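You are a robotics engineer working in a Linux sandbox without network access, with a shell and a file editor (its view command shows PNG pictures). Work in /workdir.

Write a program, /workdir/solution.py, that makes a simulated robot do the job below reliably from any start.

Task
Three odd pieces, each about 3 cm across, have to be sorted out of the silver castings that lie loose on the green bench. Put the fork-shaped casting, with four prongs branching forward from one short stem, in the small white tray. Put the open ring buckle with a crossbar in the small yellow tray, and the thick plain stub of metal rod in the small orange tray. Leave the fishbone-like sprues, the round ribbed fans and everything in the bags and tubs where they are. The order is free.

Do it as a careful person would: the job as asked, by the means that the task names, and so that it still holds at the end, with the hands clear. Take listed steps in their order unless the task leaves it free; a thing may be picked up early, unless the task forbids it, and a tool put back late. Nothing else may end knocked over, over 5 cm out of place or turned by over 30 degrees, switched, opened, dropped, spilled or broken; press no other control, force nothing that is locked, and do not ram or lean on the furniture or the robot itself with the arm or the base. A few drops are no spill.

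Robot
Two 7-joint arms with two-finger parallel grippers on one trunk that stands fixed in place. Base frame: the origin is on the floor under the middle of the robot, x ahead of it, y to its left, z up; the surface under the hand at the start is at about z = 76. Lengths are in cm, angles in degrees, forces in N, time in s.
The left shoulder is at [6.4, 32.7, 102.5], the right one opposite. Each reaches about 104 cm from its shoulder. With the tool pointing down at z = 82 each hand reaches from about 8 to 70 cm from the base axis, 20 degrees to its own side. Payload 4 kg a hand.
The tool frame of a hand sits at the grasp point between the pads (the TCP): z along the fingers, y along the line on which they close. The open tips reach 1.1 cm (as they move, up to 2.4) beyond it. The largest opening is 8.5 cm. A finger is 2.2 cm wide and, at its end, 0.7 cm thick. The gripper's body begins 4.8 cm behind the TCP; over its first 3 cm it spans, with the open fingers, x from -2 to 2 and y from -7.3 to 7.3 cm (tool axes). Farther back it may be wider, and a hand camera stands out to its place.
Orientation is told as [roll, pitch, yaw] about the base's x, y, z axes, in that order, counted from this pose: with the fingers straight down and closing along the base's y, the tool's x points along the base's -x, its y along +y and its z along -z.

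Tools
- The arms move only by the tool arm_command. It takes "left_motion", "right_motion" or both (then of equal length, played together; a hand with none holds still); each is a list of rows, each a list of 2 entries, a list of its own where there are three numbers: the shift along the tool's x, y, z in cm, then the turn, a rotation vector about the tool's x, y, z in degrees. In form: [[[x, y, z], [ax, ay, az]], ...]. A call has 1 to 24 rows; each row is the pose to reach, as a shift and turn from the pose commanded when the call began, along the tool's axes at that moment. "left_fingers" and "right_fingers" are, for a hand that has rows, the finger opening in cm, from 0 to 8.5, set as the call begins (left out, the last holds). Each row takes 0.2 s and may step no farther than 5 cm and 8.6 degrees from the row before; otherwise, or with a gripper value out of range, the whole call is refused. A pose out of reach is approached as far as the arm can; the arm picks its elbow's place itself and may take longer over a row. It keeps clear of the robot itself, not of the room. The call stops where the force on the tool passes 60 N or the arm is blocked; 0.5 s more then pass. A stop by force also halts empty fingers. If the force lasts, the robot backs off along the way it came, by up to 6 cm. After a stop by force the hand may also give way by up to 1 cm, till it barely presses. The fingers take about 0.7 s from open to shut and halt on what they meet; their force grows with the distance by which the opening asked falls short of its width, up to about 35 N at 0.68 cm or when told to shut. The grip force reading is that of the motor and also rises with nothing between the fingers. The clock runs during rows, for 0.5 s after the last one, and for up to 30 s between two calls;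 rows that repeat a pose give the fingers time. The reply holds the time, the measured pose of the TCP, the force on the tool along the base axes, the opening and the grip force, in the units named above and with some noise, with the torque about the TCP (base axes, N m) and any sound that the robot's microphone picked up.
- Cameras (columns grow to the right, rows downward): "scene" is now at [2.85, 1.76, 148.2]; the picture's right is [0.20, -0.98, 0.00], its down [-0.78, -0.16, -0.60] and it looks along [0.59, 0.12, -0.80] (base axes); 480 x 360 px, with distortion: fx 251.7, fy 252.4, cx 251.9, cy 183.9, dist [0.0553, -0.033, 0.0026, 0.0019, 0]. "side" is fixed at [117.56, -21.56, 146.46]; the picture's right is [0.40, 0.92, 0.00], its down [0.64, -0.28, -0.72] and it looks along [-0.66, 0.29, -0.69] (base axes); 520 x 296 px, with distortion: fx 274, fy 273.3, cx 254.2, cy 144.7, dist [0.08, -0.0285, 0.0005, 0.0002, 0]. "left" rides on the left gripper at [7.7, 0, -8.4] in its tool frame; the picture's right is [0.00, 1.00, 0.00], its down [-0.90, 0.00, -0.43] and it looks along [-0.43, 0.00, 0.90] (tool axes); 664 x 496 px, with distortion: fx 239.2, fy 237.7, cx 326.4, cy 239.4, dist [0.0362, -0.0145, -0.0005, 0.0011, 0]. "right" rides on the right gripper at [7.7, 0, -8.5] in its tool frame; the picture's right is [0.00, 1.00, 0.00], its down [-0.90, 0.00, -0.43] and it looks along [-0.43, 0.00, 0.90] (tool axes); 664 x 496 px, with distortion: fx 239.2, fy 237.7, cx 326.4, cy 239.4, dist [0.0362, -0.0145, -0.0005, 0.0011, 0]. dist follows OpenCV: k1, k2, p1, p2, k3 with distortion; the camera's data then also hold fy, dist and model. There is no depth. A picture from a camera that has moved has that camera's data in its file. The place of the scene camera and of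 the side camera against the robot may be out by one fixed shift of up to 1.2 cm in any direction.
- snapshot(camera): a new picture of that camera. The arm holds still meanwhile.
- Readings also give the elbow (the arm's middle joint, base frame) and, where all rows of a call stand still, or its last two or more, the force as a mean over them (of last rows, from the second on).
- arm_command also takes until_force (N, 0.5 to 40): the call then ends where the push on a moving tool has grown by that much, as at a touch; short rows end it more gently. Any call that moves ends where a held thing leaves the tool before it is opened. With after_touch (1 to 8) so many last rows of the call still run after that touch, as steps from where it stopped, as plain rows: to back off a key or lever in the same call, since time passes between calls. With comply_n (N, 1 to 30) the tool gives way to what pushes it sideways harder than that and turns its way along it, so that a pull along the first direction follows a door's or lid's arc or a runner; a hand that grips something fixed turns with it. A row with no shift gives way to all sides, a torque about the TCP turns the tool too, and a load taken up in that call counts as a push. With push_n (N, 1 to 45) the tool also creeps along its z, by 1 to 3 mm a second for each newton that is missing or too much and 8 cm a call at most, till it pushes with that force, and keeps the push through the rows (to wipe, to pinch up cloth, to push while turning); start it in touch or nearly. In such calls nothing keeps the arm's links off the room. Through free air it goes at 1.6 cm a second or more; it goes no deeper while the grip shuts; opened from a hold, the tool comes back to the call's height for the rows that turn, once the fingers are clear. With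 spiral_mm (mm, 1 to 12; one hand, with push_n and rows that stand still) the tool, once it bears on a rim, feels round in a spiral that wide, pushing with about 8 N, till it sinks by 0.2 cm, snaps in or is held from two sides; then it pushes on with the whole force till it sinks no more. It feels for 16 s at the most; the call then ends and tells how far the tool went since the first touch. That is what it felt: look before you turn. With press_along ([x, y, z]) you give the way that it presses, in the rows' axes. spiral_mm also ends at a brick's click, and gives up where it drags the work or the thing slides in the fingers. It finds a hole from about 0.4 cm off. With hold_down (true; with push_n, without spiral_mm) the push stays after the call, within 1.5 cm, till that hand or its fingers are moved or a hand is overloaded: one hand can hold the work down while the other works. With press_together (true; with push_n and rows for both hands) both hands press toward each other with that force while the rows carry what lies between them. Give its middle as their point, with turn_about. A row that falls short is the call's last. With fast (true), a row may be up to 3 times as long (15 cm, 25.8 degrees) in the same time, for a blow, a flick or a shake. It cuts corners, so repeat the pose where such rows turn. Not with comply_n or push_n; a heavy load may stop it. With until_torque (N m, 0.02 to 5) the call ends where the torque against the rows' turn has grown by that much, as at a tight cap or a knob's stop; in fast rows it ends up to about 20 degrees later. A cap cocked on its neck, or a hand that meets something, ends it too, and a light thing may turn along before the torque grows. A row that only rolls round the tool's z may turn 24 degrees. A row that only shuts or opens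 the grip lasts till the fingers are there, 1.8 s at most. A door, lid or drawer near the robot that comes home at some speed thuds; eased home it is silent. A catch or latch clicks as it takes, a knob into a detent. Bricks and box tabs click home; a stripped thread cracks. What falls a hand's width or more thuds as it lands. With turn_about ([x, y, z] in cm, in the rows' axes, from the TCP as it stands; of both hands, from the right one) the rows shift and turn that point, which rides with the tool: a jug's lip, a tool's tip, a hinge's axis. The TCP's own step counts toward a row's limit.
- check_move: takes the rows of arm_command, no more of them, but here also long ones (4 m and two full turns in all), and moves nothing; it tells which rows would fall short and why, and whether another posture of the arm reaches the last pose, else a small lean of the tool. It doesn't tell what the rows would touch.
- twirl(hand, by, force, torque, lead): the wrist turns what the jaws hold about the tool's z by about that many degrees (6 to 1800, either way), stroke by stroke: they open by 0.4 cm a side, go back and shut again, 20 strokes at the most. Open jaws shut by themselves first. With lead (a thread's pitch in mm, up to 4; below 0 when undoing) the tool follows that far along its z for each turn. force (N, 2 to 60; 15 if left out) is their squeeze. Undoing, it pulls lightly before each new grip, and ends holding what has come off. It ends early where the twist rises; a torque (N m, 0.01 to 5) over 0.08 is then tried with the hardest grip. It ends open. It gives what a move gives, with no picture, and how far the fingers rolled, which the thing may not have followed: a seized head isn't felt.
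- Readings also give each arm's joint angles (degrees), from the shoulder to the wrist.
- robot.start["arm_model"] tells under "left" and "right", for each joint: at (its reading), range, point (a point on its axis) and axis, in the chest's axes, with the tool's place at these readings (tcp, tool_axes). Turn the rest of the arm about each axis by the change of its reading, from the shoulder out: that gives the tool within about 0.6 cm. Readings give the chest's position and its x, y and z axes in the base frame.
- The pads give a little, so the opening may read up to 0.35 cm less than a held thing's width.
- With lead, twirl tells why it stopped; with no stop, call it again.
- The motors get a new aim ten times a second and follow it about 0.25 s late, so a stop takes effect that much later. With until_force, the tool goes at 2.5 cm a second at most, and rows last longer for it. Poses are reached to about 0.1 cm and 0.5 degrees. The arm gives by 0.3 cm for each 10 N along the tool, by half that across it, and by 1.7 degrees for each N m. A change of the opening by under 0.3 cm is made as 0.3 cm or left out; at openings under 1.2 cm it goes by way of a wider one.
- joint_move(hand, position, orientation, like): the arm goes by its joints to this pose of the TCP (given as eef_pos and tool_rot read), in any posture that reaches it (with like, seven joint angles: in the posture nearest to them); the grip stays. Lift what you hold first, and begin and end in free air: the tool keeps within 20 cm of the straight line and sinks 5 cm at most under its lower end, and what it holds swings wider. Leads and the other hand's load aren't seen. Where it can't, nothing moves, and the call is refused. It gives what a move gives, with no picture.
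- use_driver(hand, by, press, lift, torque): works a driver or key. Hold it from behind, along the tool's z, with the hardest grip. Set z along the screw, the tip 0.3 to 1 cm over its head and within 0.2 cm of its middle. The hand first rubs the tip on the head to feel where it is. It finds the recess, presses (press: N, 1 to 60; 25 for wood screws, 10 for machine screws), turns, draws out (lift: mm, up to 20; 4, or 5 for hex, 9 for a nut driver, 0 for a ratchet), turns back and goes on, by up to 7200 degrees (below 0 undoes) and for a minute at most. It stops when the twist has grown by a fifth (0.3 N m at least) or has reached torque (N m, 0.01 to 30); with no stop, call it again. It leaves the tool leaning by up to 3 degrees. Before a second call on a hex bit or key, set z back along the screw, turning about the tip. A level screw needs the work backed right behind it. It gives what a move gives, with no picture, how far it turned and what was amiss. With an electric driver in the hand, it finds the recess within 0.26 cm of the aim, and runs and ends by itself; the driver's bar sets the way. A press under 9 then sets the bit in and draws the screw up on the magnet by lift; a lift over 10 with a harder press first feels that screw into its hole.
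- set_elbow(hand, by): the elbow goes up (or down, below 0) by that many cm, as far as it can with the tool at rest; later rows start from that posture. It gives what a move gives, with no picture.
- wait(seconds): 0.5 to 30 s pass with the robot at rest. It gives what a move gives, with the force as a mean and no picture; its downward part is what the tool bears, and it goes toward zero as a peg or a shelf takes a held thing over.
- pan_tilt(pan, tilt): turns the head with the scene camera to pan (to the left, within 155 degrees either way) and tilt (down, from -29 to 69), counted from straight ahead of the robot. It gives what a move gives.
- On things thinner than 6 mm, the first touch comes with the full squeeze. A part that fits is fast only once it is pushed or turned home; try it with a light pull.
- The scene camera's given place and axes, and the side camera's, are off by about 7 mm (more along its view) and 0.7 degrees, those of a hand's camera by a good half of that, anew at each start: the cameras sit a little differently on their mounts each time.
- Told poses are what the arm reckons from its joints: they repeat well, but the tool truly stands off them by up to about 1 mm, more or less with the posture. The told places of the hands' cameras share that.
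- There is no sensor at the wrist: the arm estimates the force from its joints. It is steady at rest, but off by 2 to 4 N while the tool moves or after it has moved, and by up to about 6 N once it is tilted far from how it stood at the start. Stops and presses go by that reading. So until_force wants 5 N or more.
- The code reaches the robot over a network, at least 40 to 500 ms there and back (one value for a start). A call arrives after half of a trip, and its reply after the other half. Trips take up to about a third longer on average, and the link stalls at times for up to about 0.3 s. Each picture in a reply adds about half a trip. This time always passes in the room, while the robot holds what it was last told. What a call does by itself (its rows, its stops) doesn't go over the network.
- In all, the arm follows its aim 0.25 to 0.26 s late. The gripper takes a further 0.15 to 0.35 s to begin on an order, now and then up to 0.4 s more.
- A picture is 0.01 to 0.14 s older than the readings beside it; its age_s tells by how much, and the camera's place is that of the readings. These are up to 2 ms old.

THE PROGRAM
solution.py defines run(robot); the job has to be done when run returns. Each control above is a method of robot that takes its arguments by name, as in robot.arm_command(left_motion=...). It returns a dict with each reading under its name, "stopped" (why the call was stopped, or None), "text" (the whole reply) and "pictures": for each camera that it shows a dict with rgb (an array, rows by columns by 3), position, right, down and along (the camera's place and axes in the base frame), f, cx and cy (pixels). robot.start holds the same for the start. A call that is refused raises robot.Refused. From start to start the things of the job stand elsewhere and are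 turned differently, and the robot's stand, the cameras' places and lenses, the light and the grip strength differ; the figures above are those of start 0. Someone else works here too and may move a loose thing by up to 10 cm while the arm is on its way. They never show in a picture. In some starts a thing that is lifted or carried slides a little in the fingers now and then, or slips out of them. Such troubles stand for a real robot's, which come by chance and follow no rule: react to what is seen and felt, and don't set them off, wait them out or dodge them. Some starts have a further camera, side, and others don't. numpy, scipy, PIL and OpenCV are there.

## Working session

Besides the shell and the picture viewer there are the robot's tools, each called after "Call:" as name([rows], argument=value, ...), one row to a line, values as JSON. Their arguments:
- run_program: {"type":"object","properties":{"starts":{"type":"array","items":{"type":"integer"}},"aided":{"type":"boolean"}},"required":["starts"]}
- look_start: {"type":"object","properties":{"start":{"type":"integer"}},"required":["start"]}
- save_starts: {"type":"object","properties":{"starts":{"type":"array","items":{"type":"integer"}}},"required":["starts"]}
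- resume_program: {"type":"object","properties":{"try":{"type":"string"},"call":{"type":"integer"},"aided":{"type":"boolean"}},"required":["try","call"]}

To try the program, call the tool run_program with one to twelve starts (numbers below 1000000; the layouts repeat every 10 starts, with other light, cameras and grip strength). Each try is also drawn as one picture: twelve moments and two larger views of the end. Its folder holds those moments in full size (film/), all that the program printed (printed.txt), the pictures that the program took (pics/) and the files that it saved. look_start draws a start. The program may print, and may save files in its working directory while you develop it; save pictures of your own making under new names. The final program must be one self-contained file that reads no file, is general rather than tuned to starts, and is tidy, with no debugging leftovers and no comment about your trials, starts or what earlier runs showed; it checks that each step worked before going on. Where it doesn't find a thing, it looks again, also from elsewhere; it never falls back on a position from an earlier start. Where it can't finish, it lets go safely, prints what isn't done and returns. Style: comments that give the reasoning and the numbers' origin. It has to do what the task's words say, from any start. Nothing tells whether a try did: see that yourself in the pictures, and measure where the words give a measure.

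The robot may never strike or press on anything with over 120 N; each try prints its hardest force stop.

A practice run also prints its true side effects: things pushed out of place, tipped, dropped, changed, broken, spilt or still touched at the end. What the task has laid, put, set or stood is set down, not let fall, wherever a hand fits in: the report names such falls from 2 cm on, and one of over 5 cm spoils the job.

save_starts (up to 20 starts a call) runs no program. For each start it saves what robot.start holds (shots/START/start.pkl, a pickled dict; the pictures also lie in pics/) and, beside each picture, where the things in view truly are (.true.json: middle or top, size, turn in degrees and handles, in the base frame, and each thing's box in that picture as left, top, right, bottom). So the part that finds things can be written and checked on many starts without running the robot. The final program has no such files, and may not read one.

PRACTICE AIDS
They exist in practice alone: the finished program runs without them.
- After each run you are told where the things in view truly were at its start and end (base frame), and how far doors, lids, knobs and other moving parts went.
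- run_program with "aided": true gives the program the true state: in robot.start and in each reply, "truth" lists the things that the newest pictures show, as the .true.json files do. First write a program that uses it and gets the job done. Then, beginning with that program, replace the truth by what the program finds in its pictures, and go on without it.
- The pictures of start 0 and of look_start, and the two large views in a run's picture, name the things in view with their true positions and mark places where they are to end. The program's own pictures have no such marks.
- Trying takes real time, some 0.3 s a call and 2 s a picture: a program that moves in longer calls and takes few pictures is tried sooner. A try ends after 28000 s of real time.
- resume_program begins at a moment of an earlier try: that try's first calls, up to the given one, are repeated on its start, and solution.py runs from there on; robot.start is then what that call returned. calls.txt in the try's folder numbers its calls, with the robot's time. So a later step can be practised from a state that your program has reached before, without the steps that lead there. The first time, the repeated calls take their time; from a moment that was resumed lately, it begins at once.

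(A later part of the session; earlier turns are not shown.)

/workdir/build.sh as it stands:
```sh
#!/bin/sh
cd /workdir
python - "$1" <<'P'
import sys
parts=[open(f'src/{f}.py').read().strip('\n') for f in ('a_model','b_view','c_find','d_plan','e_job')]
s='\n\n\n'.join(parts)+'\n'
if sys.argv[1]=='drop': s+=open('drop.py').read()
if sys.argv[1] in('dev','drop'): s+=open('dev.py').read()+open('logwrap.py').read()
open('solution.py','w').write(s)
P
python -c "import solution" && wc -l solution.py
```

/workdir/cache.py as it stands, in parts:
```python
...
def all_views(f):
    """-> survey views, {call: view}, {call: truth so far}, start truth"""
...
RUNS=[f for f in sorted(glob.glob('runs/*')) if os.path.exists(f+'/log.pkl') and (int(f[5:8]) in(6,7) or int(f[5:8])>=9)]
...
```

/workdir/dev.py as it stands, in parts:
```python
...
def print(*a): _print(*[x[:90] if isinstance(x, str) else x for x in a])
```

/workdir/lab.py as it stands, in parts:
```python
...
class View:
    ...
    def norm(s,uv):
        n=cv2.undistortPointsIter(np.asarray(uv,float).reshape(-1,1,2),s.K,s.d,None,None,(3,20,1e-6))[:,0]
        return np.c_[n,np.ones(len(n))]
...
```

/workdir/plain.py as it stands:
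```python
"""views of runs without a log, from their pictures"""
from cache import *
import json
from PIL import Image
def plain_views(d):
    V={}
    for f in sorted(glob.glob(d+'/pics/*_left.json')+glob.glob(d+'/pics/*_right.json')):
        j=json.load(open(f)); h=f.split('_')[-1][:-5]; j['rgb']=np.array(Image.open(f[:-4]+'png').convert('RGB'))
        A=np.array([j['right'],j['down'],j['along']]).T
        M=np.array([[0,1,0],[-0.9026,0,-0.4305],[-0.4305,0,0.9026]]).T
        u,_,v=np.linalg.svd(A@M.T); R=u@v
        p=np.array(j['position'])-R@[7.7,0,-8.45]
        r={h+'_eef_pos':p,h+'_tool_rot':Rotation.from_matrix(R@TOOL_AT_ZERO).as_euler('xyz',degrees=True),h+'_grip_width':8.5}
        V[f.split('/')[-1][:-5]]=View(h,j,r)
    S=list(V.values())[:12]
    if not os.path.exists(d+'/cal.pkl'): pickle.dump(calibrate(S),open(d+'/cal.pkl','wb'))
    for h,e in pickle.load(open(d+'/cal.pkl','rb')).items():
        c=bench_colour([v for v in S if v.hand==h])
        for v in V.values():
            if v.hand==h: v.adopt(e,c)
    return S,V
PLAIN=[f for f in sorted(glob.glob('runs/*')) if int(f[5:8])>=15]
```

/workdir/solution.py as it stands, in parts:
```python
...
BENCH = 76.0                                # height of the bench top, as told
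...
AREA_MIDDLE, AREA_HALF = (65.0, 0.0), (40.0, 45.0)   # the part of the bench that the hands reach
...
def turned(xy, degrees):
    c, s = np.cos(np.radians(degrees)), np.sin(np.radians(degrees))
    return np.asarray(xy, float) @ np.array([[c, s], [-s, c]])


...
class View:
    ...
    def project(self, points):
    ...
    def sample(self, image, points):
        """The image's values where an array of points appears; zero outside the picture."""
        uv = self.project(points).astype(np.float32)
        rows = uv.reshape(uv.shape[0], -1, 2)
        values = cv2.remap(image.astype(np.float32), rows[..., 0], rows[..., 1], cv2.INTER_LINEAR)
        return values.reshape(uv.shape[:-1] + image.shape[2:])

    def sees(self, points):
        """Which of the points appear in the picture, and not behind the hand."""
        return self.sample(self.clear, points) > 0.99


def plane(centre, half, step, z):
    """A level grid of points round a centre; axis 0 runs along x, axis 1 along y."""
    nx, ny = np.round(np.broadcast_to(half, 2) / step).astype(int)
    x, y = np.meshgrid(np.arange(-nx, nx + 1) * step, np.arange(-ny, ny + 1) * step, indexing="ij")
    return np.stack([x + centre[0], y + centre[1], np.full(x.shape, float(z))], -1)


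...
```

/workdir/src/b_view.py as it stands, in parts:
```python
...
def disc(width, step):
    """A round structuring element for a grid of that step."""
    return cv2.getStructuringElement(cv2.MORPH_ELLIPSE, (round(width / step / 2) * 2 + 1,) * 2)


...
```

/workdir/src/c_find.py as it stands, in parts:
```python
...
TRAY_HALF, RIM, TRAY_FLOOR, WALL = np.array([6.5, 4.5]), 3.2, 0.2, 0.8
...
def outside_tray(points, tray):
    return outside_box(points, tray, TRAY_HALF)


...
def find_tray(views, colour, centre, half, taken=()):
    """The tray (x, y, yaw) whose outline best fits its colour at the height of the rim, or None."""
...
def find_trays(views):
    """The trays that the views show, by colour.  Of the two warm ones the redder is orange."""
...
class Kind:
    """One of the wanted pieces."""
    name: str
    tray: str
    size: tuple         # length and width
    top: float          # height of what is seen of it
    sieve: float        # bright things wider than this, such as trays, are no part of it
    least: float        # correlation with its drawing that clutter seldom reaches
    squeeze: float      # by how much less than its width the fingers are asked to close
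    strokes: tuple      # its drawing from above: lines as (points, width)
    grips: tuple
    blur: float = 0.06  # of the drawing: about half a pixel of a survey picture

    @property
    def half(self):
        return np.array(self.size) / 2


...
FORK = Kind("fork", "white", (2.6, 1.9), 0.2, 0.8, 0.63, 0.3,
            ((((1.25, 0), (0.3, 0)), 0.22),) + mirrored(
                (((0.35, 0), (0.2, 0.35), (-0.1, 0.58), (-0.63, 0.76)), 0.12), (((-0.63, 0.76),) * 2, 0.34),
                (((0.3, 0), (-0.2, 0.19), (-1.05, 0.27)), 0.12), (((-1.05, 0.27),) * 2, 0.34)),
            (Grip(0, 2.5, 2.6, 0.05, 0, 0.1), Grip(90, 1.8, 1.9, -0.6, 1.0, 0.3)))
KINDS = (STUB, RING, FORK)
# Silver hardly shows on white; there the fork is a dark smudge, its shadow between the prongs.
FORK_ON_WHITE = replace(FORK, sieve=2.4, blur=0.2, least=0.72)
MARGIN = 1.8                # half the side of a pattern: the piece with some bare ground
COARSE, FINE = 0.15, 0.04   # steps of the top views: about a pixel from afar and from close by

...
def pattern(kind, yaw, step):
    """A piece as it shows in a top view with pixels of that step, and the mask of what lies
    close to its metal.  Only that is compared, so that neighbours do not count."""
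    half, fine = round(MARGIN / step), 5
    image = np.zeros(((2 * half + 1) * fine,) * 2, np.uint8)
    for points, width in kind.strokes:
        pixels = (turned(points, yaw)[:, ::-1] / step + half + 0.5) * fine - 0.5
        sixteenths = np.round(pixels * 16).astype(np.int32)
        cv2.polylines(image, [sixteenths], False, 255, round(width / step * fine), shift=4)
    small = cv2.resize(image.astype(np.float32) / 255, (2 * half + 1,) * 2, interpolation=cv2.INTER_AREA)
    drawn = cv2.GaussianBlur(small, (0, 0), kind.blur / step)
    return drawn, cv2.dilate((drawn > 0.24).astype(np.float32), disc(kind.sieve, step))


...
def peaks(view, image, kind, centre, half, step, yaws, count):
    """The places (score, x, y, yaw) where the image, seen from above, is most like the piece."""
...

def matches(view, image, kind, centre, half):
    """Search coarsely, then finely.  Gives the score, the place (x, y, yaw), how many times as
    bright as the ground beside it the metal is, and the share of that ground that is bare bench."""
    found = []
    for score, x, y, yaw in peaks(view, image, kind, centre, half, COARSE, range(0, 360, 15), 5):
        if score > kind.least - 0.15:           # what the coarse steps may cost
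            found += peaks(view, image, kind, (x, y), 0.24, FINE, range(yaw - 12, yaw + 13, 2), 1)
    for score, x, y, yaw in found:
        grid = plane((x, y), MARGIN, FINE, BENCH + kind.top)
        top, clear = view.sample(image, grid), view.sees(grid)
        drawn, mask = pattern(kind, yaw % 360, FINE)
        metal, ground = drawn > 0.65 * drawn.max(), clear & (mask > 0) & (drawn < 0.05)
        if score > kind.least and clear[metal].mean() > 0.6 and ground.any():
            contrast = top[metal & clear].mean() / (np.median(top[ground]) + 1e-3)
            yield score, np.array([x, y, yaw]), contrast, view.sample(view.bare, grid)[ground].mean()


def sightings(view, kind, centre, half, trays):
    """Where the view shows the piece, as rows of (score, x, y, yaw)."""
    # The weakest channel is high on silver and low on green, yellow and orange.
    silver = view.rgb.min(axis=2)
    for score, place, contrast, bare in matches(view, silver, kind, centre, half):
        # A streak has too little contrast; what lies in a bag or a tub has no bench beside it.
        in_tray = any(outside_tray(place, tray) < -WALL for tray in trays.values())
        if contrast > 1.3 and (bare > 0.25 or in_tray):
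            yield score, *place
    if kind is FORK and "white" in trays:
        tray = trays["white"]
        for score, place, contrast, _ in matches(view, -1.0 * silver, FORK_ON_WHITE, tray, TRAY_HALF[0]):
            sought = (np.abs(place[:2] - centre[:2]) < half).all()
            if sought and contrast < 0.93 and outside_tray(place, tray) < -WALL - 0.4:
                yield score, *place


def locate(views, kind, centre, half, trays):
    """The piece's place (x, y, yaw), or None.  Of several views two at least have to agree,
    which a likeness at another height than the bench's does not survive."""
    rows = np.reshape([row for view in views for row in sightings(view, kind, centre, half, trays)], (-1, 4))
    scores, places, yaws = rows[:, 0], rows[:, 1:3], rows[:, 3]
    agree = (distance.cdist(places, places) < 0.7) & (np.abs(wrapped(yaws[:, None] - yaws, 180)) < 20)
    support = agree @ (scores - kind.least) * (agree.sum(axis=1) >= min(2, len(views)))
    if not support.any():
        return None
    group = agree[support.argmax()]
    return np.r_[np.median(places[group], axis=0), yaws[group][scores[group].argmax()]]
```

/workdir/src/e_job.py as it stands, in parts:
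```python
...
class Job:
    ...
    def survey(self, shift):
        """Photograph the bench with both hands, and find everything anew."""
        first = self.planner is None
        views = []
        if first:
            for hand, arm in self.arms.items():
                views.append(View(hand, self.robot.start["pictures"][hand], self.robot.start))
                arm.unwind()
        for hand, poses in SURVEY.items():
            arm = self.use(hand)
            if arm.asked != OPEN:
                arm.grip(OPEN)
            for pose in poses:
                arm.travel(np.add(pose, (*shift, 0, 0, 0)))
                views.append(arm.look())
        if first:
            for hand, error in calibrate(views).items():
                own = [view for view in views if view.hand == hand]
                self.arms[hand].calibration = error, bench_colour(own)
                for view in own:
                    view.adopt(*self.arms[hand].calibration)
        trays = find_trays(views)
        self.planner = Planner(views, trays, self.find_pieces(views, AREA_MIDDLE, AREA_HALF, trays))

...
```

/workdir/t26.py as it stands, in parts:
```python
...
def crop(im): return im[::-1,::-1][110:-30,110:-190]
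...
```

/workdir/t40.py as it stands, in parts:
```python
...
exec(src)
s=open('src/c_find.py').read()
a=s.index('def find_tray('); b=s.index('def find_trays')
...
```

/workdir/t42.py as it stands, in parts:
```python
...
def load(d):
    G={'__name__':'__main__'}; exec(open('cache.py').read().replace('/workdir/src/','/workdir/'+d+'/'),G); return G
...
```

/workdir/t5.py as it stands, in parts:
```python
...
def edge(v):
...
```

```bash
cd /workdir && cat > t51.py <<'P'
import pickle,numpy as np,cv2
np.set_printoptions(suppress=True,linewidth=220,precision=3)
R=pickle.load(open('white.pkl','rb'))
def tint(c,w,sig):
    t,ok,pos,rgb=c; t=t.astype(np.float32)
    x=t@np.array(w,np.float32); x=(x-np.median(x[ok]))*ok
    return cv2.GaussianBlur(x,(0,0),sig/0.1),cv2.GaussianBlur(ok.astype(np.float32),(0,0),sig/0.1)
for name,w in(('b-g',(0,-1,1)),('b-r',(-1,0,1)),('r+b-2g',(.5,-1,.5)),('r-g',(1,-1,0))):
  for sig in(0.3,0.5):
    res=[[],[]]
    for f,*sets in R:
        for k,cs in enumerate(sets):
            if not cs: res[k].append(np.nan); continue
            T=[tint(c,w,sig) for c in cs]
            s=sum(t[0] for t in T)/np.maximum(sum(t[1] for t in T),1.0)
            res[k].append(s.max())
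    print(name,sig,'empty top',np.sort(res[0])[::-1][:6],'with fork low',np.sort(res[1])[:8],'med',np.nanmedian(res[1]))
    if name=='b-g' and sig==0.3: print([(R[i][0][5:],round(float(res[1][i]),3)) for i in np.argsort(res[1])[:8]],[(R[i][0][5:],round(float(res[0][i]),3)) for i in np.argsort(res[0])[::-1][:5]])
P
python t51.py
```

```text
b-g 0.3 empty top [0.068 0.061 0.055 0.055 0.046 0.041] with fork low [0.009 0.011 0.017 0.018 0.018 0.018 0.019 0.019] med 0.029564517
[('012_start51', 0.009), ('009_start38', 0.011), ('009_start33', 0.017), ('013_start68', 0.018), ('013_start69', 0.018), ('010_start34', 0.018), ('014_start78', 0.019), ('014_start70', 0.019)] [('015_start102', 0.068), ('016_start715', 0.061), ('014_start75', 0.055), ('015_start105', 0.055), ('010_start35', 0.046)]
b-g 0.5 empty top [0.055 0.05  0.045 0.043 0.043 0.035] with fork low [0.007 0.009 0.013 0.014 0.014 0.015 0.015 0.015] med 0.022389684
b-r 0.3 empty top [0.067 0.061 0.058 0.057 0.056 0.056] with fork low [0.014 0.014 0.015 0.017 0.02  0.02  0.022 0.024] med 0.032527626
b-r 0.5 empty top [0.054 0.054 0.051 0.05  0.047 0.045] with fork low [0.01  0.012 0.013 0.014 0.015 0.016 0.017 0.017] med 0.024714222
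r+b-2g 0.3 empty top [0.034 0.03  0.026 0.026 0.022 0.021] with fork low [0.005 0.006 0.008 0.009 0.009 0.009 0.009 0.01 ] med 0.014388364
r+b-2g 0.5 empty top [0.028 0.025 0.021 0.021 0.02  0.015] with fork low [0.004 0.004 0.006 0.007 0.007 0.007 0.007 0.008] med 0.010846708
r-g 0.3 empty top [0.032 0.023 0.016 0.016 0.015 0.014] with fork low [0.003 0.003 0.003 0.003 0.003 0.003 0.003 0.003] med 0.0058979457
r-g 0.5 empty top [0.031 0.022 0.016 0.014 0.013 0.013] with fork low [0.002 0.002 0.002 0.002 0.002 0.002 0.002 0.002] med 0.004034524
```

```bash
cd /workdir && cat > t52.py <<'P'
import pickle,numpy as np,cv2
from PIL import Image
np.set_printoptions(suppress=True,linewidth=220,precision=3)
R=pickle.load(open('white.pkl','rb'))
def resid(c,L=35,sig=0.2):
    t,ok,pos,rgb=c; g=t.astype(np.float32)[...,0]
    o=ok.astype(np.float32)
    g=cv2.GaussianBlur(g*o,(0,0),sig/0.1)/np.maximum(cv2.GaussianBlur(o,(0,0),sig/0.1),1e-3)
    g[~ok]=-5
    cl=np.minimum(cv2.morphologyEx(g,cv2.MORPH_CLOSE,np.ones((L,1))),cv2.morphologyEx(g,cv2.MORPH_CLOSE,np.ones((1,L))))
    return (cl-g)*ok
res=[[],[]]; pics=[[],[]]
for f,*sets in R:
    for k,cs in enumerate(sets):
        if not cs: res[k].append(np.nan); pics[k].append(None); continue
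        r=np.array([np.where(c[1],resid(c),np.nan) for c in cs]); n=np.isfinite(r).sum(0)
        s=np.nan_to_num(np.nanmedian(r,0))*(n>=2); s=cv2.GaussianBlur(s.astype(np.float32),(0,0),3)
        res[k].append(s.max())
        best=max(cs,key=lambda c:c[1].sum())
        pics[k].append(np.hstack([best[3],np.repeat(np.clip(s*2500,0,255).astype(np.uint8)[...,None],3,2)]))
print('empty top',np.sort(res[0])[::-1][:8],'with fork low',np.sort(res[1])[:8],'med',np.nanmedian(res[1]))
a=np.argsort(res[0])[::-1][:7]; b=np.argsort(res[1])[:7]
print([R[i][0][5:] for i in a],[R[i][0][5:] for i in b])
sp=[i for i,r in enumerate(R) if r[0].endswith(('t311','t1018','t79'))]; print([(R[i][0],res[1][i]) for i in sp])
Image.fromarray(np.vstack([np.hstack([pics[0][i] for i in a]),np.hstack([pics[1][i] for i in b]),np.hstack([pics[1][i] for i in sp+[0,1,2,3]])])).save('view/m.png')
P
python t52.py 2>/dev/null
```

```text
empty top [0.042 0.04  0.039 0.039 0.039 0.036 0.035 0.035] with fork low [0.022 0.022 0.026 0.028 0.028 0.029 0.031 0.034] med 0.15628654
['013_start69', '015_start109', '015_start102', '009_start38', '010_start39', '012_start50', '016_start1119'] ['009_start38', '010_start43', '014_start79', '012_start51', '016_start311', '010_start35', '009_start33']
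[('runs/014_start79', np.float32(0.026079802)), ('runs/016_start1018', np.float32(0.08116833)), ('runs/016_start311', np.float32(0.027843311))]
```

View /workdir/view/m.png

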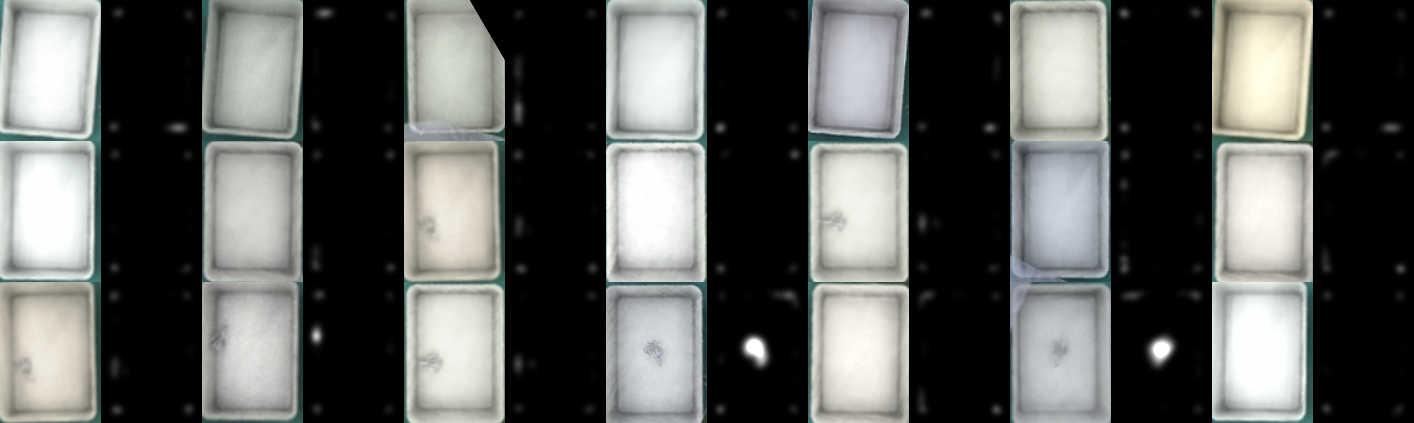

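```bash
cd /workdir && cat > t52.py <<'P'
import pickle,numpy as np,cv2,sys
from PIL import Image
from scipy import ndimage
np.set_printoptions(suppress=True,linewidth=220,precision=3)
R=pickle.load(open('white.pkl','rb'))
X,Y=np.meshgrid(np.arange(-70,71)*.1,np.arange(-50,51)*.1,indexing='ij')
def resid(c,L,mode):
    t,ok,pos,rgb=c; g=t.astype(np.float32)[...,0]
    g=cv2.GaussianBlur(g,(0,0),2)
    g[~ok]=-5
    a=cv2.morphologyEx(g,cv2.MORPH_CLOSE,np.ones((L,1)))-g
    b=cv2.morphologyEx(g,cv2.MORPH_CLOSE,np.ones((1,L)))-g
    return np.maximum(a*(np.abs(X)<6.5-mode),b*(np.abs(Y)<4.5-mode))*ok
for L,mode,sig in((41,2.0,3),(41,2.5,3),(51,2.0,3),(51,2.0,5),(51,2.5,5),(41,2.2,4)):
  res=[[],[]]; pics=[[],[]]
  for f,*sets in R:
    for k,cs in enumerate(sets):
        if not cs: res[k].append(np.nan); pics[k].append(None); continue
        r=np.array([np.where(c[1],resid(c,L,mode),np.nan) for c in cs]); n=np.isfinite(r).sum(0)
        s=np.nan_to_num(np.nanmedian(r,0))*(n>=2); s=cv2.GaussianBlur(s.astype(np.float32),(0,0),sig)
        res[k].append(s.max())
        best=max(cs,key=lambda c:c[1].sum())
        pics[k].append(np.hstack([best[3],np.repeat(np.clip(s*2500,0,255).astype(np.uint8)[...,None],3,2)]))
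  sp=[i for i,r in enumerate(R) if r[0].endswith(('t311','t1018','t79'))]
  print(L,mode,sig,'empty top',np.sort(res[0])[::-1][:6],'with fork low',np.sort(res[1])[:12],'wall',np.array([res[1][i] for i in sp]))
a=np.argsort(res[0])[::-1][:7]; b=np.argsort(res[1])[:14]
print([R[i][0][5:] for i in a],[R[i][0][5:] for i in b])
Image.fromarray(np.vstack([np.hstack([pics[0][i] for i in a]),np.hstack([pics[1][i] for i in b[:7]]),np.hstack([pics[1][i] for i in b[7:]])])).save('view/m.png')
P
python t52.py 2>/dev/null
```

```text
41 2.0 3 empty top [0.06  0.034 0.03  0.029 0.029 0.027] with fork low [0.002 0.002 0.013 0.015 0.016 0.017 0.081 0.107 0.134 0.136 0.14  0.146] wall [0.136 0.107 0.186]
41 2.5 3 empty top [0.047 0.034 0.029 0.029 0.019 0.019] with fork low [0.002 0.002 0.006 0.009 0.016 0.017 0.081 0.107 0.134 0.136 0.14  0.146] wall [0.136 0.107 0.186]
51 2.0 3 empty top [0.061 0.036 0.031 0.03  0.03  0.03 ] with fork low [0.002 0.002 0.013 0.016 0.017 0.018 0.081 0.107 0.134 0.136 0.14  0.146] wall [0.136 0.107 0.186]
51 2.0 5 empty top [0.035 0.02  0.018 0.017 0.017 0.015] with fork low [0.001 0.001 0.006 0.008 0.009 0.009 0.054 0.072 0.097 0.101 0.102 0.106] wall [0.102 0.072 0.143]
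51 2.5 5 empty top [0.024 0.02  0.018 0.017 0.017 0.015] with fork low [0.001 0.001 0.002 0.005 0.008 0.009 0.054 0.072 0.097 0.101 0.102 0.106] wall [0.102 0.072 0.143]
41 2.2 4 empty top [0.04  0.025 0.022 0.021 0.015 0.014] with fork low [0.001 0.001 0.007 0.009 0.011 0.012 0.066 0.087 0.117 0.118 0.119 0.125] wall [0.119 0.087 0.164]
['015_start102', '016_start715', '013_start62', '010_start32', '016_start816', '009_start37', '016_start1119'] ['009_start38', '012_start51', '009_start33', '010_start43', '010_start35', '014_start78', '012_start58', '016_start1018', '012_start53', '015_start103', '014_start79', '010_start34', '010_start31', '013_start67']
```

View /workdir/view/m.png

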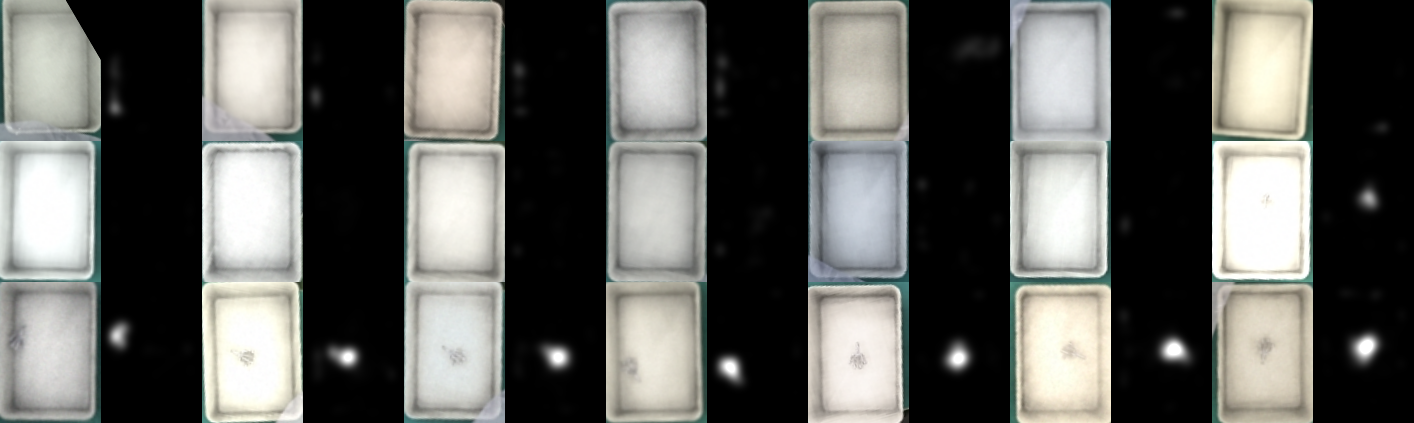

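```bash
cd /workdir && cp -r src src_v4 && cp solution.py solution_v4.py && grep -n "blur\|sieve\|FORK_ON_WHITE" src/*.py && python - <<'P'
import re
p='src/c_find.py'; s=open(p).read()
s=s.replace('''    blur: float = 0.06  # of the drawing: about half a pixel of a survey picture
''','')
s=s.replace('''# Silver hardly shows on white; there the fork is a dark smudge, its shadow between the prongs.
FORK_ON_WHITE = replace(FORK, sieve=2.4, blur=0.2, least=0.72)
''','')
s=s.replace('''COARSE, FINE = 0.15, 0.04 ''','''BLUR = 0.06                 # of the drawings: about half a pixel of a survey picture
COARSE, FINE = 0.15, 0.04 ''')
s=s.replace('kind.blur','BLUR')
i=s.index('def matches('); j=s.index('def locate(')
s=s[:i]+'''def sightings(view, kind, centre, half, trays):
    """Where the view shows the piece, as rows of (score, x, y, yaw).  Searches coarsely, then finely."""
    # The weakest channel is high on silver and low on green, yellow and orange.
    silver, found = view.rgb.min(axis=2), []
    for score, x, y, yaw in peaks(view, silver, kind, centre, half, COARSE, range(0, 360, 15), 5):
        if score > kind.least - 0.15:           # what the coarse steps may cost
            found += peaks(view, silver, kind, (x, y), 0.24, FINE, range(yaw - 12, yaw + 13, 2), 1)
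    for score, x, y, yaw in found:
        grid = plane((x, y), MARGIN, FINE, BENCH + kind.top)
        top, clear = view.sample(silver, grid), view.sees(grid)
        drawn, mask = pattern(kind, yaw % 360, FINE)
        metal, ground = drawn > 0.65 * drawn.max(), clear & (mask > 0) & (drawn < 0.05)
        if score > kind.least and clear[metal].mean() > 0.6 and ground.any():
            # A streak has too little contrast; what lies in a bag or a tub has no bench beside it.
            bright = top[metal & clear].mean() > 1.3 * np.median(top[ground])
            on_bench = view.sample(view.bare, grid)[ground].mean() > 0.25
            in_tray = any(outside_tray(np.array([x, y]), tray) < -WALL for tray in trays.values())
            if bright and (on_bench or in_tray):
                yield score, x, y, yaw


def smudge(views, tray):
    """Silver hardly shows on white: in that tray a piece is a dark smudge.  Gives its place, or None.
    The walls' shadows are as dark, so each spot is held against others along its nearest wall."""
    step, height = 0.1, 0.5
    local = plane((0, 0), TRAY_HALF, step, 0)[..., :2]
    grid = (tray[:2] + turned(local, tray[2])) @ np.eye(2, 3) + [0, 0, BENCH + height]
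    inner = np.moveaxis(np.abs(local) < TRAY_HALF - 2.5, -1, 0)     # clear of the corners' shadows
    depths = []
    for view in views:
        at_rim = grid + (view.position - grid) * (RIM - height) / (view.position[2] - BENCH - height)
        clear = view.sees(grid) & (np.maximum(outside_tray(grid, tray), outside_tray(at_rim, tray)) < -0.5)
        top = cv2.GaussianBlur(np.log(view.sample(view.rgb.min(axis=2), grid) + 4), (0, 0), 0.2 / step) * clear
        # Lines of 5 cm, twice a piece's length.
        dips = [cv2.morphologyEx(top, cv2.MORPH_BLACKHAT, np.ones(line)) for line in ((51, 1), (1, 51))]
        depths.append(np.ma.array((inner * dips).max(axis=0), mask=~clear))
    depths = np.ma.array(depths)
    depth = np.ma.median(depths, axis=0).filled(0) * (depths.count(axis=0) >= min(2, len(views)))
    depth = cv2.GaussianBlur(depth, (0, 0), 0.5 / step)
    if DEBUG: return depth.max(), grid.reshape(-1, 3)[depth.argmax()]
    # Light and grain make dips of 2 % in an empty tray, the fork one of 6 to 25 %.
    return np.r_[grid.reshape(-1, 3)[depth.argmax(), :2], 0] if depth.max() > 0.04 else None


'''+s[j:]
open(p,'w').write(s)
P
cat > t53.py <<'P'
from plain import *
from multiprocessing import Pool
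cv2.setNumThreads(1)
import cache; cache.DEBUG=True
def job(f):
    out=[]
    if f in PLAIN: S,V=plain_views(f); TT=None
    else: S,V,TT,T=all_views(f)
    E=list(V.values())[-10:]
    t0=find_tray(S,'white',AREA_MIDDLE,AREA_HALF); t1=find_tray(E,'white',AREA_MIDDLE,AREA_HALF)
    out.append((f,'first',0,smudge(S,t0)[0]))
    if t1 is not None: out.append((f,'last',1,smudge(E,t1)[0]))
    if TT:
        fork=T['fork']; keys=list(V)
        for n,i in enumerate(keys):
            if n<10 or n>=len(keys)-10: continue
            v=V[i]
            if 'fork' in TT[i]: fork=TT[i]['fork']
            if 'white' not in TT[i]: continue
            w=TT[i]['white']; t=t0 if np.linalg.norm(w[:2]-t0[:2])<0.8 else t1
            if t is None or np.linalg.norm(w[:2]-t[:2])>0.8: continue
            ins=outside_tray(fork,t)<0
            if ins and fork[2]>77.5: continue
            low=v.tool[0][2]<90; near=np.linalg.norm(v.tool[0][:2]-t[:2])<8
            if low and near: out.append((f,f'close {i}',int(ins),smudge([v],t)[0]))
            elif not ins:
                out.append((f,f'single {i}',0,smudge([v],t)[0]))
                if not low and V[keys[n-1]].tool[0][2]>90: out.append((f,f'pair {i}',0,smudge([v,V[keys[n-1]]],t)[0]))
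    return out
with Pool(2) as p: R=sum(p.map(job,[f for f in RUNS if int(f[5:8])>=9]+PLAIN,1),[])
pickle.dump(R,open('sm.pkl','wb'))
for k in('first','last','close','single','pair'):
    for lab in(0,1):
        r=sorted([x for x in R if x[1].startswith(k) and x[2]==lab],key=lambda x:x[3],reverse=not lab)
        if r: print(k,lab,len(r),'med %.3f'%np.median([x[3] for x in r]),[(x[0][5:],x[1].split()[-1],round(float(x[3]),3)) for x in r[:9]])
P
time python t53.py
```

```text
src/c_find.py:92:    sieve: float        # bright things wider than this, such as trays, are no part of it
src/c_find.py:97:    blur: float = 0.06  # of the drawing: about half a pixel of a survey picture
src/c_find.py:125:FORK_ON_WHITE = replace(FORK, sieve=2.4, blur=0.2, least=0.72)
src/c_find.py:141:    drawn = cv2.GaussianBlur(small, (0, 0), kind.blur / step)
src/c_find.py:142:    return drawn, cv2.dilate((drawn > 0.24).astype(np.float32), disc(kind.sieve, step))
src/c_find.py:160:    top = cv2.GaussianBlur(top, (0, 0), kind.blur / step)
src/c_find.py:161:    top = cv2.morphologyEx(top, cv2.MORPH_TOPHAT, disc(kind.sieve, step))
src/c_find.py:201:        for score, place, contrast, _ in matches(view, -1.0 * silver, FORK_ON_WHITE, tray, TRAY_HALF[0]):
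first 0 60 med 0.004 [('015_start102', 'first', 0.033), ('016_start715', 'first', 0.024), ('013_start62', 'first', 0.023), ('016_start412', 'first', 0.022), ('010_start32', 'first', 0.019), ('015_start105', 'first', 0.016), ('012_start55', 'first', 0.015), ('016_start816', 'first', 0.015), ('012_start52', 'first', 0.012)]
last 1 60 med 0.148 [('009_start38', 'last', 0.001), ('012_start51', 'last', 0.002), ('009_start33', 'last', 0.005), ('010_start43', 'last', 0.006), ('014_start78', 'last', 0.009), ('010_start35', 'last', 0.009), ('016_start1018', 'last', 0.07), ('014_start79', 'last', 0.088), ('012_start58', 'last', 0.093)]
close 0 4 med 0.010 [('012_start56', '117', 0.038), ('014_start70', '126', 0.019), ('014_start70', '169', 0.001), ('014_start70', '147', 0.0)]
close 1 34 med 0.255 [('010_start36', '76', 0.096), ('010_start31', '102', 0.113), ('014_start70', '181', 0.124), ('010_start48', '40', 0.133), ('014_start74', '177', 0.146), ('012_start58', '58', 0.147), ('014_start71', '130', 0.151), ('013_start61', '76', 0.16), ('013_start68', '41', 0.172)]
single 0 589 med 0.000 [('014_start70', '120', 0.175), ('014_start77', '96', 0.111), ('012_start56', '59', 0.095), ('012_start55', '147', 0.063), ('010_start35', '122', 0.057), ('012_start55', '149', 0.056), ('010_start35', '146', 0.051), ('010_start35', '120', 0.049), ('010_start35', '98', 0.048)]
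pair 0 250 med 0.000 [('014_start70', '122', 0.087), ('014_start70', '120', 0.087), ('012_start56', '61', 0.048), ('010_start35', '146', 0.045), ('012_start55', '149', 0.041), ('012_start55', '118', 0.037), ('010_start35', '122', 0.031), ('010_start35', '98', 0.03), ('014_start77', '96', 0.026)]
real	2m33.348s
user	4m42.156s
sys	0m14.185s
```

```bash
cd /workdir && cmp solution.py solution_v4.py && echo "solution.py is still the tested build"; grep -n "DEBUG\|smudge" src/*.py; cat > t54.py <<'P'
from cache import *
from PIL import Image, ImageDraw
import cache; cache.DEBUG=True
tiles=[]
for f,ids in(('014_start70',(120,122)),('014_start77',(96,)),('012_start56',(59,61,117)),('012_start55',(147,149)),('010_start35',(122,146))):
    S,V,TT,T=all_views('runs/'+f); t=find_tray(S,'white',AREA_MIDDLE,AREA_HALF)
    for i in ids:
        v=V[i]; d,p=smudge([v],t); c=v.project(np.r_[t[:2],BENCH+1]); q=v.project(p)
        im=Image.fromarray(v.rgb); ImageDraw.Draw(im).ellipse((*(q-9),*(q+9)),outline=(255,0,0))
        r=239*11/np.linalg.norm(v.position-np.r_[t[:2],BENCH])
        im=im.crop((*(c-r).astype(int),*(c+r).astype(int))).resize((300,300)); ImageDraw.Draw(im).text((3,3),f'{f} {i} {d:.3f}',fill=(255,255,0)); tiles.append(im)
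m=Image.new('RGB',(1500,600))
for i,t in enumerate(tiles): m.paste(t,((i%5)*300,(i//5)*300))
m.save('view/m.png')
P
python t54.py
```

```text
solution.py is still the tested build
src/c_find.py:192:def smudge(views, tray):
src/c_find.py:193:    """Silver hardly shows on white: in that tray a piece is a dark smudge.  Gives its place, or None.
src/c_find.py:210:    if DEBUG: return depth.max(), grid.reshape(-1, 3)[depth.argmax()]
```

View /workdir/view/m.png

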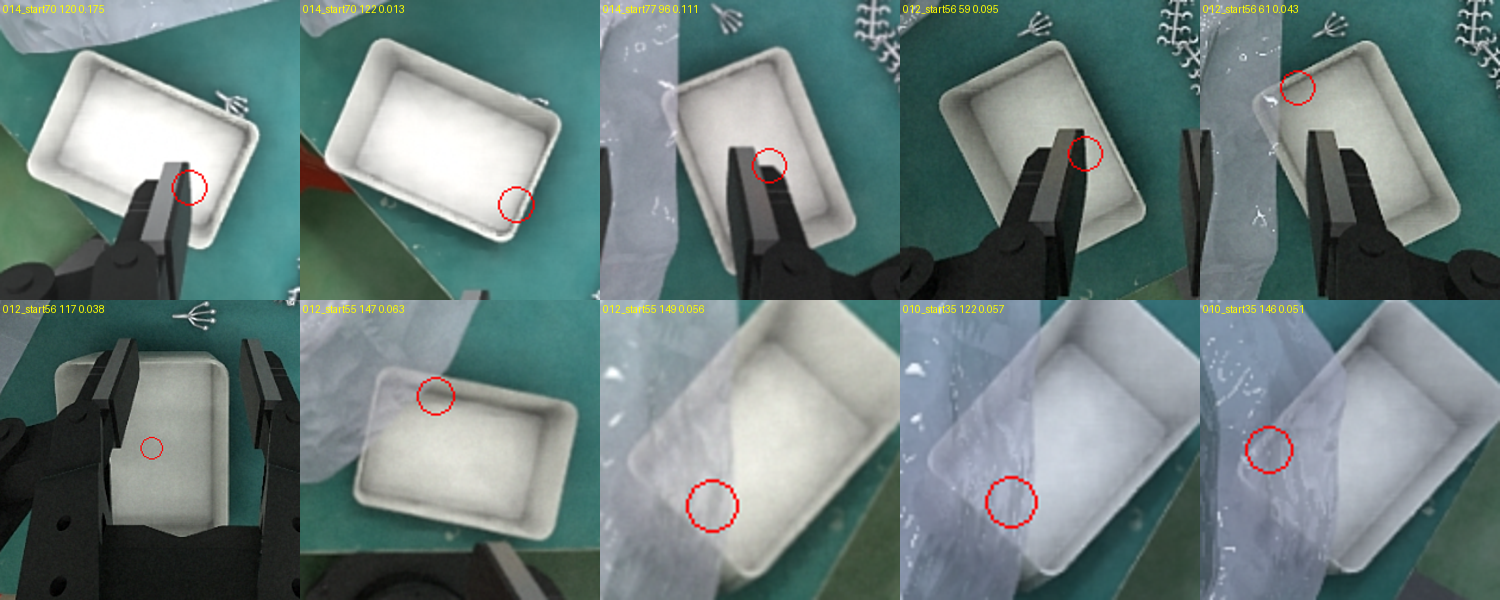

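```bash
cd /workdir && python - <<'P'
p='src/c_find.py'; s=open(p).read()
i=s.index('def smudge('); j=s.index('def locate(')
s=s[:i]+'''def smudge(views, tray):
    """Silver hardly shows on white: in that tray a piece is a dark smudge.  Gives its place, or None.
    The walls' shadows are as dark, so each spot is held against others along its nearest wall."""
    step, height = 0.1, 0.5
    local = plane((0, 0), TRAY_HALF, step, 0)[..., :2]
    grid = (tray[:2] + turned(local, tray[2])) @ np.eye(2, 3) + [0, 0, BENCH + height]
    inner = np.moveaxis(np.abs(local) < TRAY_HALF - 2.5, -1, 0)     # clear of the corners' shadows
    lines = np.ones((51, 1)), np.ones((1, 51))                      # twice as long as the fork
    dips = []
    for view in views:
        at_rim = grid + (view.position - grid) * (RIM - height) / (view.position[2] - BENCH - height)
        clear = (cv2.erode(view.sees(grid).astype(np.uint8), disc(1.0, step))
                 & (np.maximum(outside_tray(grid, tray), outside_tray(at_rim, tray)) < -0.5))
        top = cv2.GaussianBlur(np.log(view.sample(view.rgb.min(axis=2), grid) + 4), (0, 0), 0.2 / step)
        dip = (inner * [cv2.morphologyEx(top * clear, cv2.MORPH_BLACKHAT, line) for line in lines]).max(axis=0)
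        dips.append(np.where(clear, dip, np.inf))
    # The lower median: a bag's film may hang over a spot in some of the views.
    count = np.isfinite(dips).sum(axis=0)
    dip = np.take_along_axis(np.sort(dips, axis=0), (count[None] - 1) // 2, 0)[0]
    dip = cv2.GaussianBlur(np.where(count >= min(2, len(views)), dip, 0), (0, 0), 0.5 / step)
    if DEBUG: return dip.max(), grid.reshape(-1, 3)[dip.argmax()]
    # Light and grain make dips of up to 3 % in an empty tray, the fork one of 7 % or more.
    return np.r_[grid.reshape(-1, 3)[dip.argmax(), :2], 0] if dip.max() > 0.045 else None


'''+s[j:]
open(p,'w').write(s)
P
time python t53.py
```

```text
first 0 60 med 0.003 [('015_start102', 'first', 0.033), ('016_start715', 'first', 0.023), ('013_start62', 'first', 0.022), ('016_start412', 'first', 0.022), ('010_start32', 'first', 0.019), ('016_start816', 'first', 0.017), ('015_start105', 'first', 0.016), ('012_start55', 'first', 0.013), ('012_start52', 'first', 0.012)]
last 1 60 med 0.144 [('009_start38', 'last', 0.001), ('012_start51', 'last', 0.002), ('009_start33', 'last', 0.003), ('010_start43', 'last', 0.005), ('010_start35', 'last', 0.009), ('014_start78', 'last', 0.009), ('016_start1018', 'last', 0.049), ('014_start79', 'last', 0.081), ('015_start103', 'last', 0.101)]
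close 0 4 med 0.004 [('012_start56', '117', 0.035), ('014_start70', '126', 0.008), ('014_start70', '169', 0.0), ('014_start70', '147', 0.0)]
close 1 34 med 0.242 [('010_start36', '76', 0.096), ('014_start70', '181', 0.099), ('010_start31', '102', 0.111), ('014_start79', '126', 0.127), ('010_start48', '40', 0.132), ('014_start74', '177', 0.144), ('012_start58', '58', 0.147), ('014_start71', '130', 0.151), ('013_start61', '76', 0.16)]
single 0 589 med 0.000 [('012_start55', '147', 0.063), ('010_start35', '122', 0.057), ('012_start55', '149', 0.056), ('010_start35', '146', 0.051), ('014_start77', '96', 0.051), ('010_start35', '120', 0.049), ('010_start35', '98', 0.048), ('010_start43', '96', 0.047), ('010_start35', '144', 0.046)]
pair 0 250 med 0.000 [('010_start35', '146', 0.03), ('012_start55', '118', 0.024), ('010_start35', '98', 0.02), ('012_start55', '149', 0.011), ('010_start35', '122', 0.01), ('010_start43', '122', 0.008), ('009_start38', '92', 0.007), ('012_start56', '42', 0.006), ('012_start51', '79', 0.005)]
real	1m32.480s
user	2m51.532s
sys	0m8.732s
```

```bash
cd /workdir && python - <<'P'
p='src/c_find.py'; s=open(p).read()
s=s.replace('''    if DEBUG: return dip.max(), grid.reshape(-1, 3)[dip.argmax()]
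    # Light and grain make dips of up to 3 % in an empty tray, the fork one of 7 % or more.
    return np.r_[grid.reshape(-1, 3)[dip.argmax(), :2], 0] if dip.max() > 0.045 else None
''','''    # Light and grain darken an empty tray by up to 3 %; the fork does by 14 %, or 5 % on edge.
    return np.r_[grid.reshape(-1, 3)[dip.argmax(), :2], 0] if dip.max() > 0.04 else None
''')
old=s[s.index('    if not support.any():'):]
new='''    if support.any():
        group = agree[support.argmax()]
        return np.r_[np.median(places[group], axis=0), yaws[group][scores[group].argmax()]]
    place = smudge(views, trays["white"]) if kind is FORK and "white" in trays else None
    return place if place is not None and (np.abs(place[:2] - centre[:2]) < half).all() else None
'''
print(old)
s=s.replace(old,new)
s=s.replace('''        dip = (inner * [cv2.morphologyEx(top * clear, cv2.MORPH_BLACKHAT, line) for line in lines]).max(axis=0)
        dips.append(np.where(clear, dip, np.inf))
''','''        along = [cv2.morphologyEx(top * clear, cv2.MORPH_BLACKHAT, line) for line in lines]
        dips.append(np.where(clear, (inner * along).max(axis=0), np.inf))
''')
open(p,'w').write(s)
P
./build.sh; awk 'length>110' solution.py; python -m pyflakes solution.py 2>/dev/null
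cat > t55.py <<'P'
from plain import *
from multiprocessing import Pool
cv2.setNumThreads(1)
def job(f):
    if f in PLAIN: S,V=plain_views(f)
    else: S,V,TT,T=all_views(f)
    E=list(V.values())[-10:]; trays=find_trays(E)
    if len(trays)<3: return f,'trays',trays
    out=[]
    for kind in KINDS if f in PLAIN else (FORK,):
        p=locate(E,kind,AREA_MIDDLE,AREA_HALF,trays)
        out.append('None' if p is None else 'in' if outside_tray(p,trays[kind.tray])<0 else str(p.round(1)))
    return f[5:],out
with Pool(2) as p:
    for r in p.imap(job,[f for f in RUNS if int(f[5:8])>=12]+PLAIN,1):
        if set(r[1])!={'in'}: print(r,flush=True)
print('done')
P
time python t55.py
```

```text
    if not support.any():
        return None
    group = agree[support.argmax()]
    return np.r_[np.median(places[group], axis=0), yaws[group][scores[group].argmax()]]


1160 solution.py
('012_start51', ['[47.3 18.1 98. ]'])
('014_start78', ['[ 73.1  -2.1 251. ]'])
done
real	5m8.257s
user	9m48.382s
sys	0m11.177s
```

```bash
cd /workdir && sed -i 's/if arm.asked != OPEN:/if arm.width < OPEN - 0.1:/' src/e_job.py && ./build.sh && awk 'length>110' solution.py; grep -n "DEBUG\|open(\|pickle\|truth" solution.py; diff solution_v4.py solution.py | grep '^>' | cut -c1-120; md5sum solution.py
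```

```text
1160 solution.py
> BLUR = 0.06                 # of the drawings: about half a pixel of a survey picture
>     drawn = cv2.GaussianBlur(small, (0, 0), BLUR / step)
>     top = cv2.GaussianBlur(top, (0, 0), BLUR / step)
> def sightings(view, kind, centre, half, trays):
>     """Where the view shows the piece, as rows of (score, x, y, yaw).  Searches coarsely, then finely."""
>     # The weakest channel is high on silver and low on green, yellow and orange.
>     silver, found = view.rgb.min(axis=2), []
>     for score, x, y, yaw in peaks(view, silver, kind, centre, half, COARSE, range(0, 360, 15), 5):
>             found += peaks(view, silver, kind, (x, y), 0.24, FINE, range(yaw - 12, yaw + 13, 2), 1)
>         top, clear = view.sample(silver, grid), view.sees(grid)
>             # A streak has too little contrast; what lies in a bag or a tub has no bench beside it.
>             bright = top[metal & clear].mean() > 1.3 * np.median(top[ground])
>             on_bench = view.sample(view.bare, grid)[ground].mean() > 0.25
>             in_tray = any(outside_tray(np.array([x, y]), tray) < -WALL for tray in trays.values())
>             if bright and (on_bench or in_tray):
>                 yield score, x, y, yaw
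> 
> 
> def smudge(views, tray):
>     """Silver hardly shows on white: in that tray a piece is a dark smudge.  Gives its place, or None.
>     The walls' shadows are as dark, so each spot is held against others along its nearest wall."""
>     step, height = 0.1, 0.5
>     local = plane((0, 0), TRAY_HALF, step, 0)[..., :2]
>     grid = (tray[:2] + turned(local, tray[2])) @ np.eye(2, 3) + [0, 0, BENCH + height]
>     inner = np.moveaxis(np.abs(local) < TRAY_HALF - 2.5, -1, 0)     # clear of the corners' shadows
>     lines = np.ones((51, 1)), np.ones((1, 51))                      # twice as long as the fork
>     dips = []
>     for view in views:
>         at_rim = grid + (view.position - grid) * (RIM - height) / (view.position[2] - BENCH - height)
>         clear = (cv2.erode(view.sees(grid).astype(np.uint8), disc(1.0, step))
>                  & (np.maximum(outside_tray(grid, tray), outside_tray(at_rim, tray)) < -0.5))
>         top = cv2.GaussianBlur(np.log(view.sample(view.rgb.min(axis=2), grid) + 4), (0, 0), 0.2 / step)
>         along = [cv2.morphologyEx(top * clear, cv2.MORPH_BLACKHAT, line) for line in lines]
>         dips.append(np.where(clear, (inner * along).max(axis=0), np.inf))
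>     # The lower median: a bag's film may hang over a spot in some of the views.
>     count = np.isfinite(dips).sum(axis=0)
>     dip = np.take_along_axis(np.sort(dips, axis=0), (count[None] - 1) // 2, 0)[0]
>     dip = cv2.GaussianBlur(np.where(count >= min(2, len(views)), dip, 0), (0, 0), 0.5 / step)
>     # Light and grain darken an empty tray by up to 3 %; the fork does by 14 %, or 5 % on edge.
>     return np.r_[grid.reshape(-1, 3)[dip.argmax(), :2], 0] if dip.max() > 0.04 else None
>     if support.any():
>         group = agree[support.argmax()]
>         return np.r_[np.median(places[group], axis=0), yaws[group][scores[group].argmax()]]
>     place = smudge(views, trays["white"]) if kind is FORK and "white" in trays else None
>     return place if place is not None and (np.abs(place[:2] - centre[:2]) < half).all() else None
>             if arm.width < OPEN - 0.1:
9193711b8f63cd93497ea98753d3f834  solution.py
```

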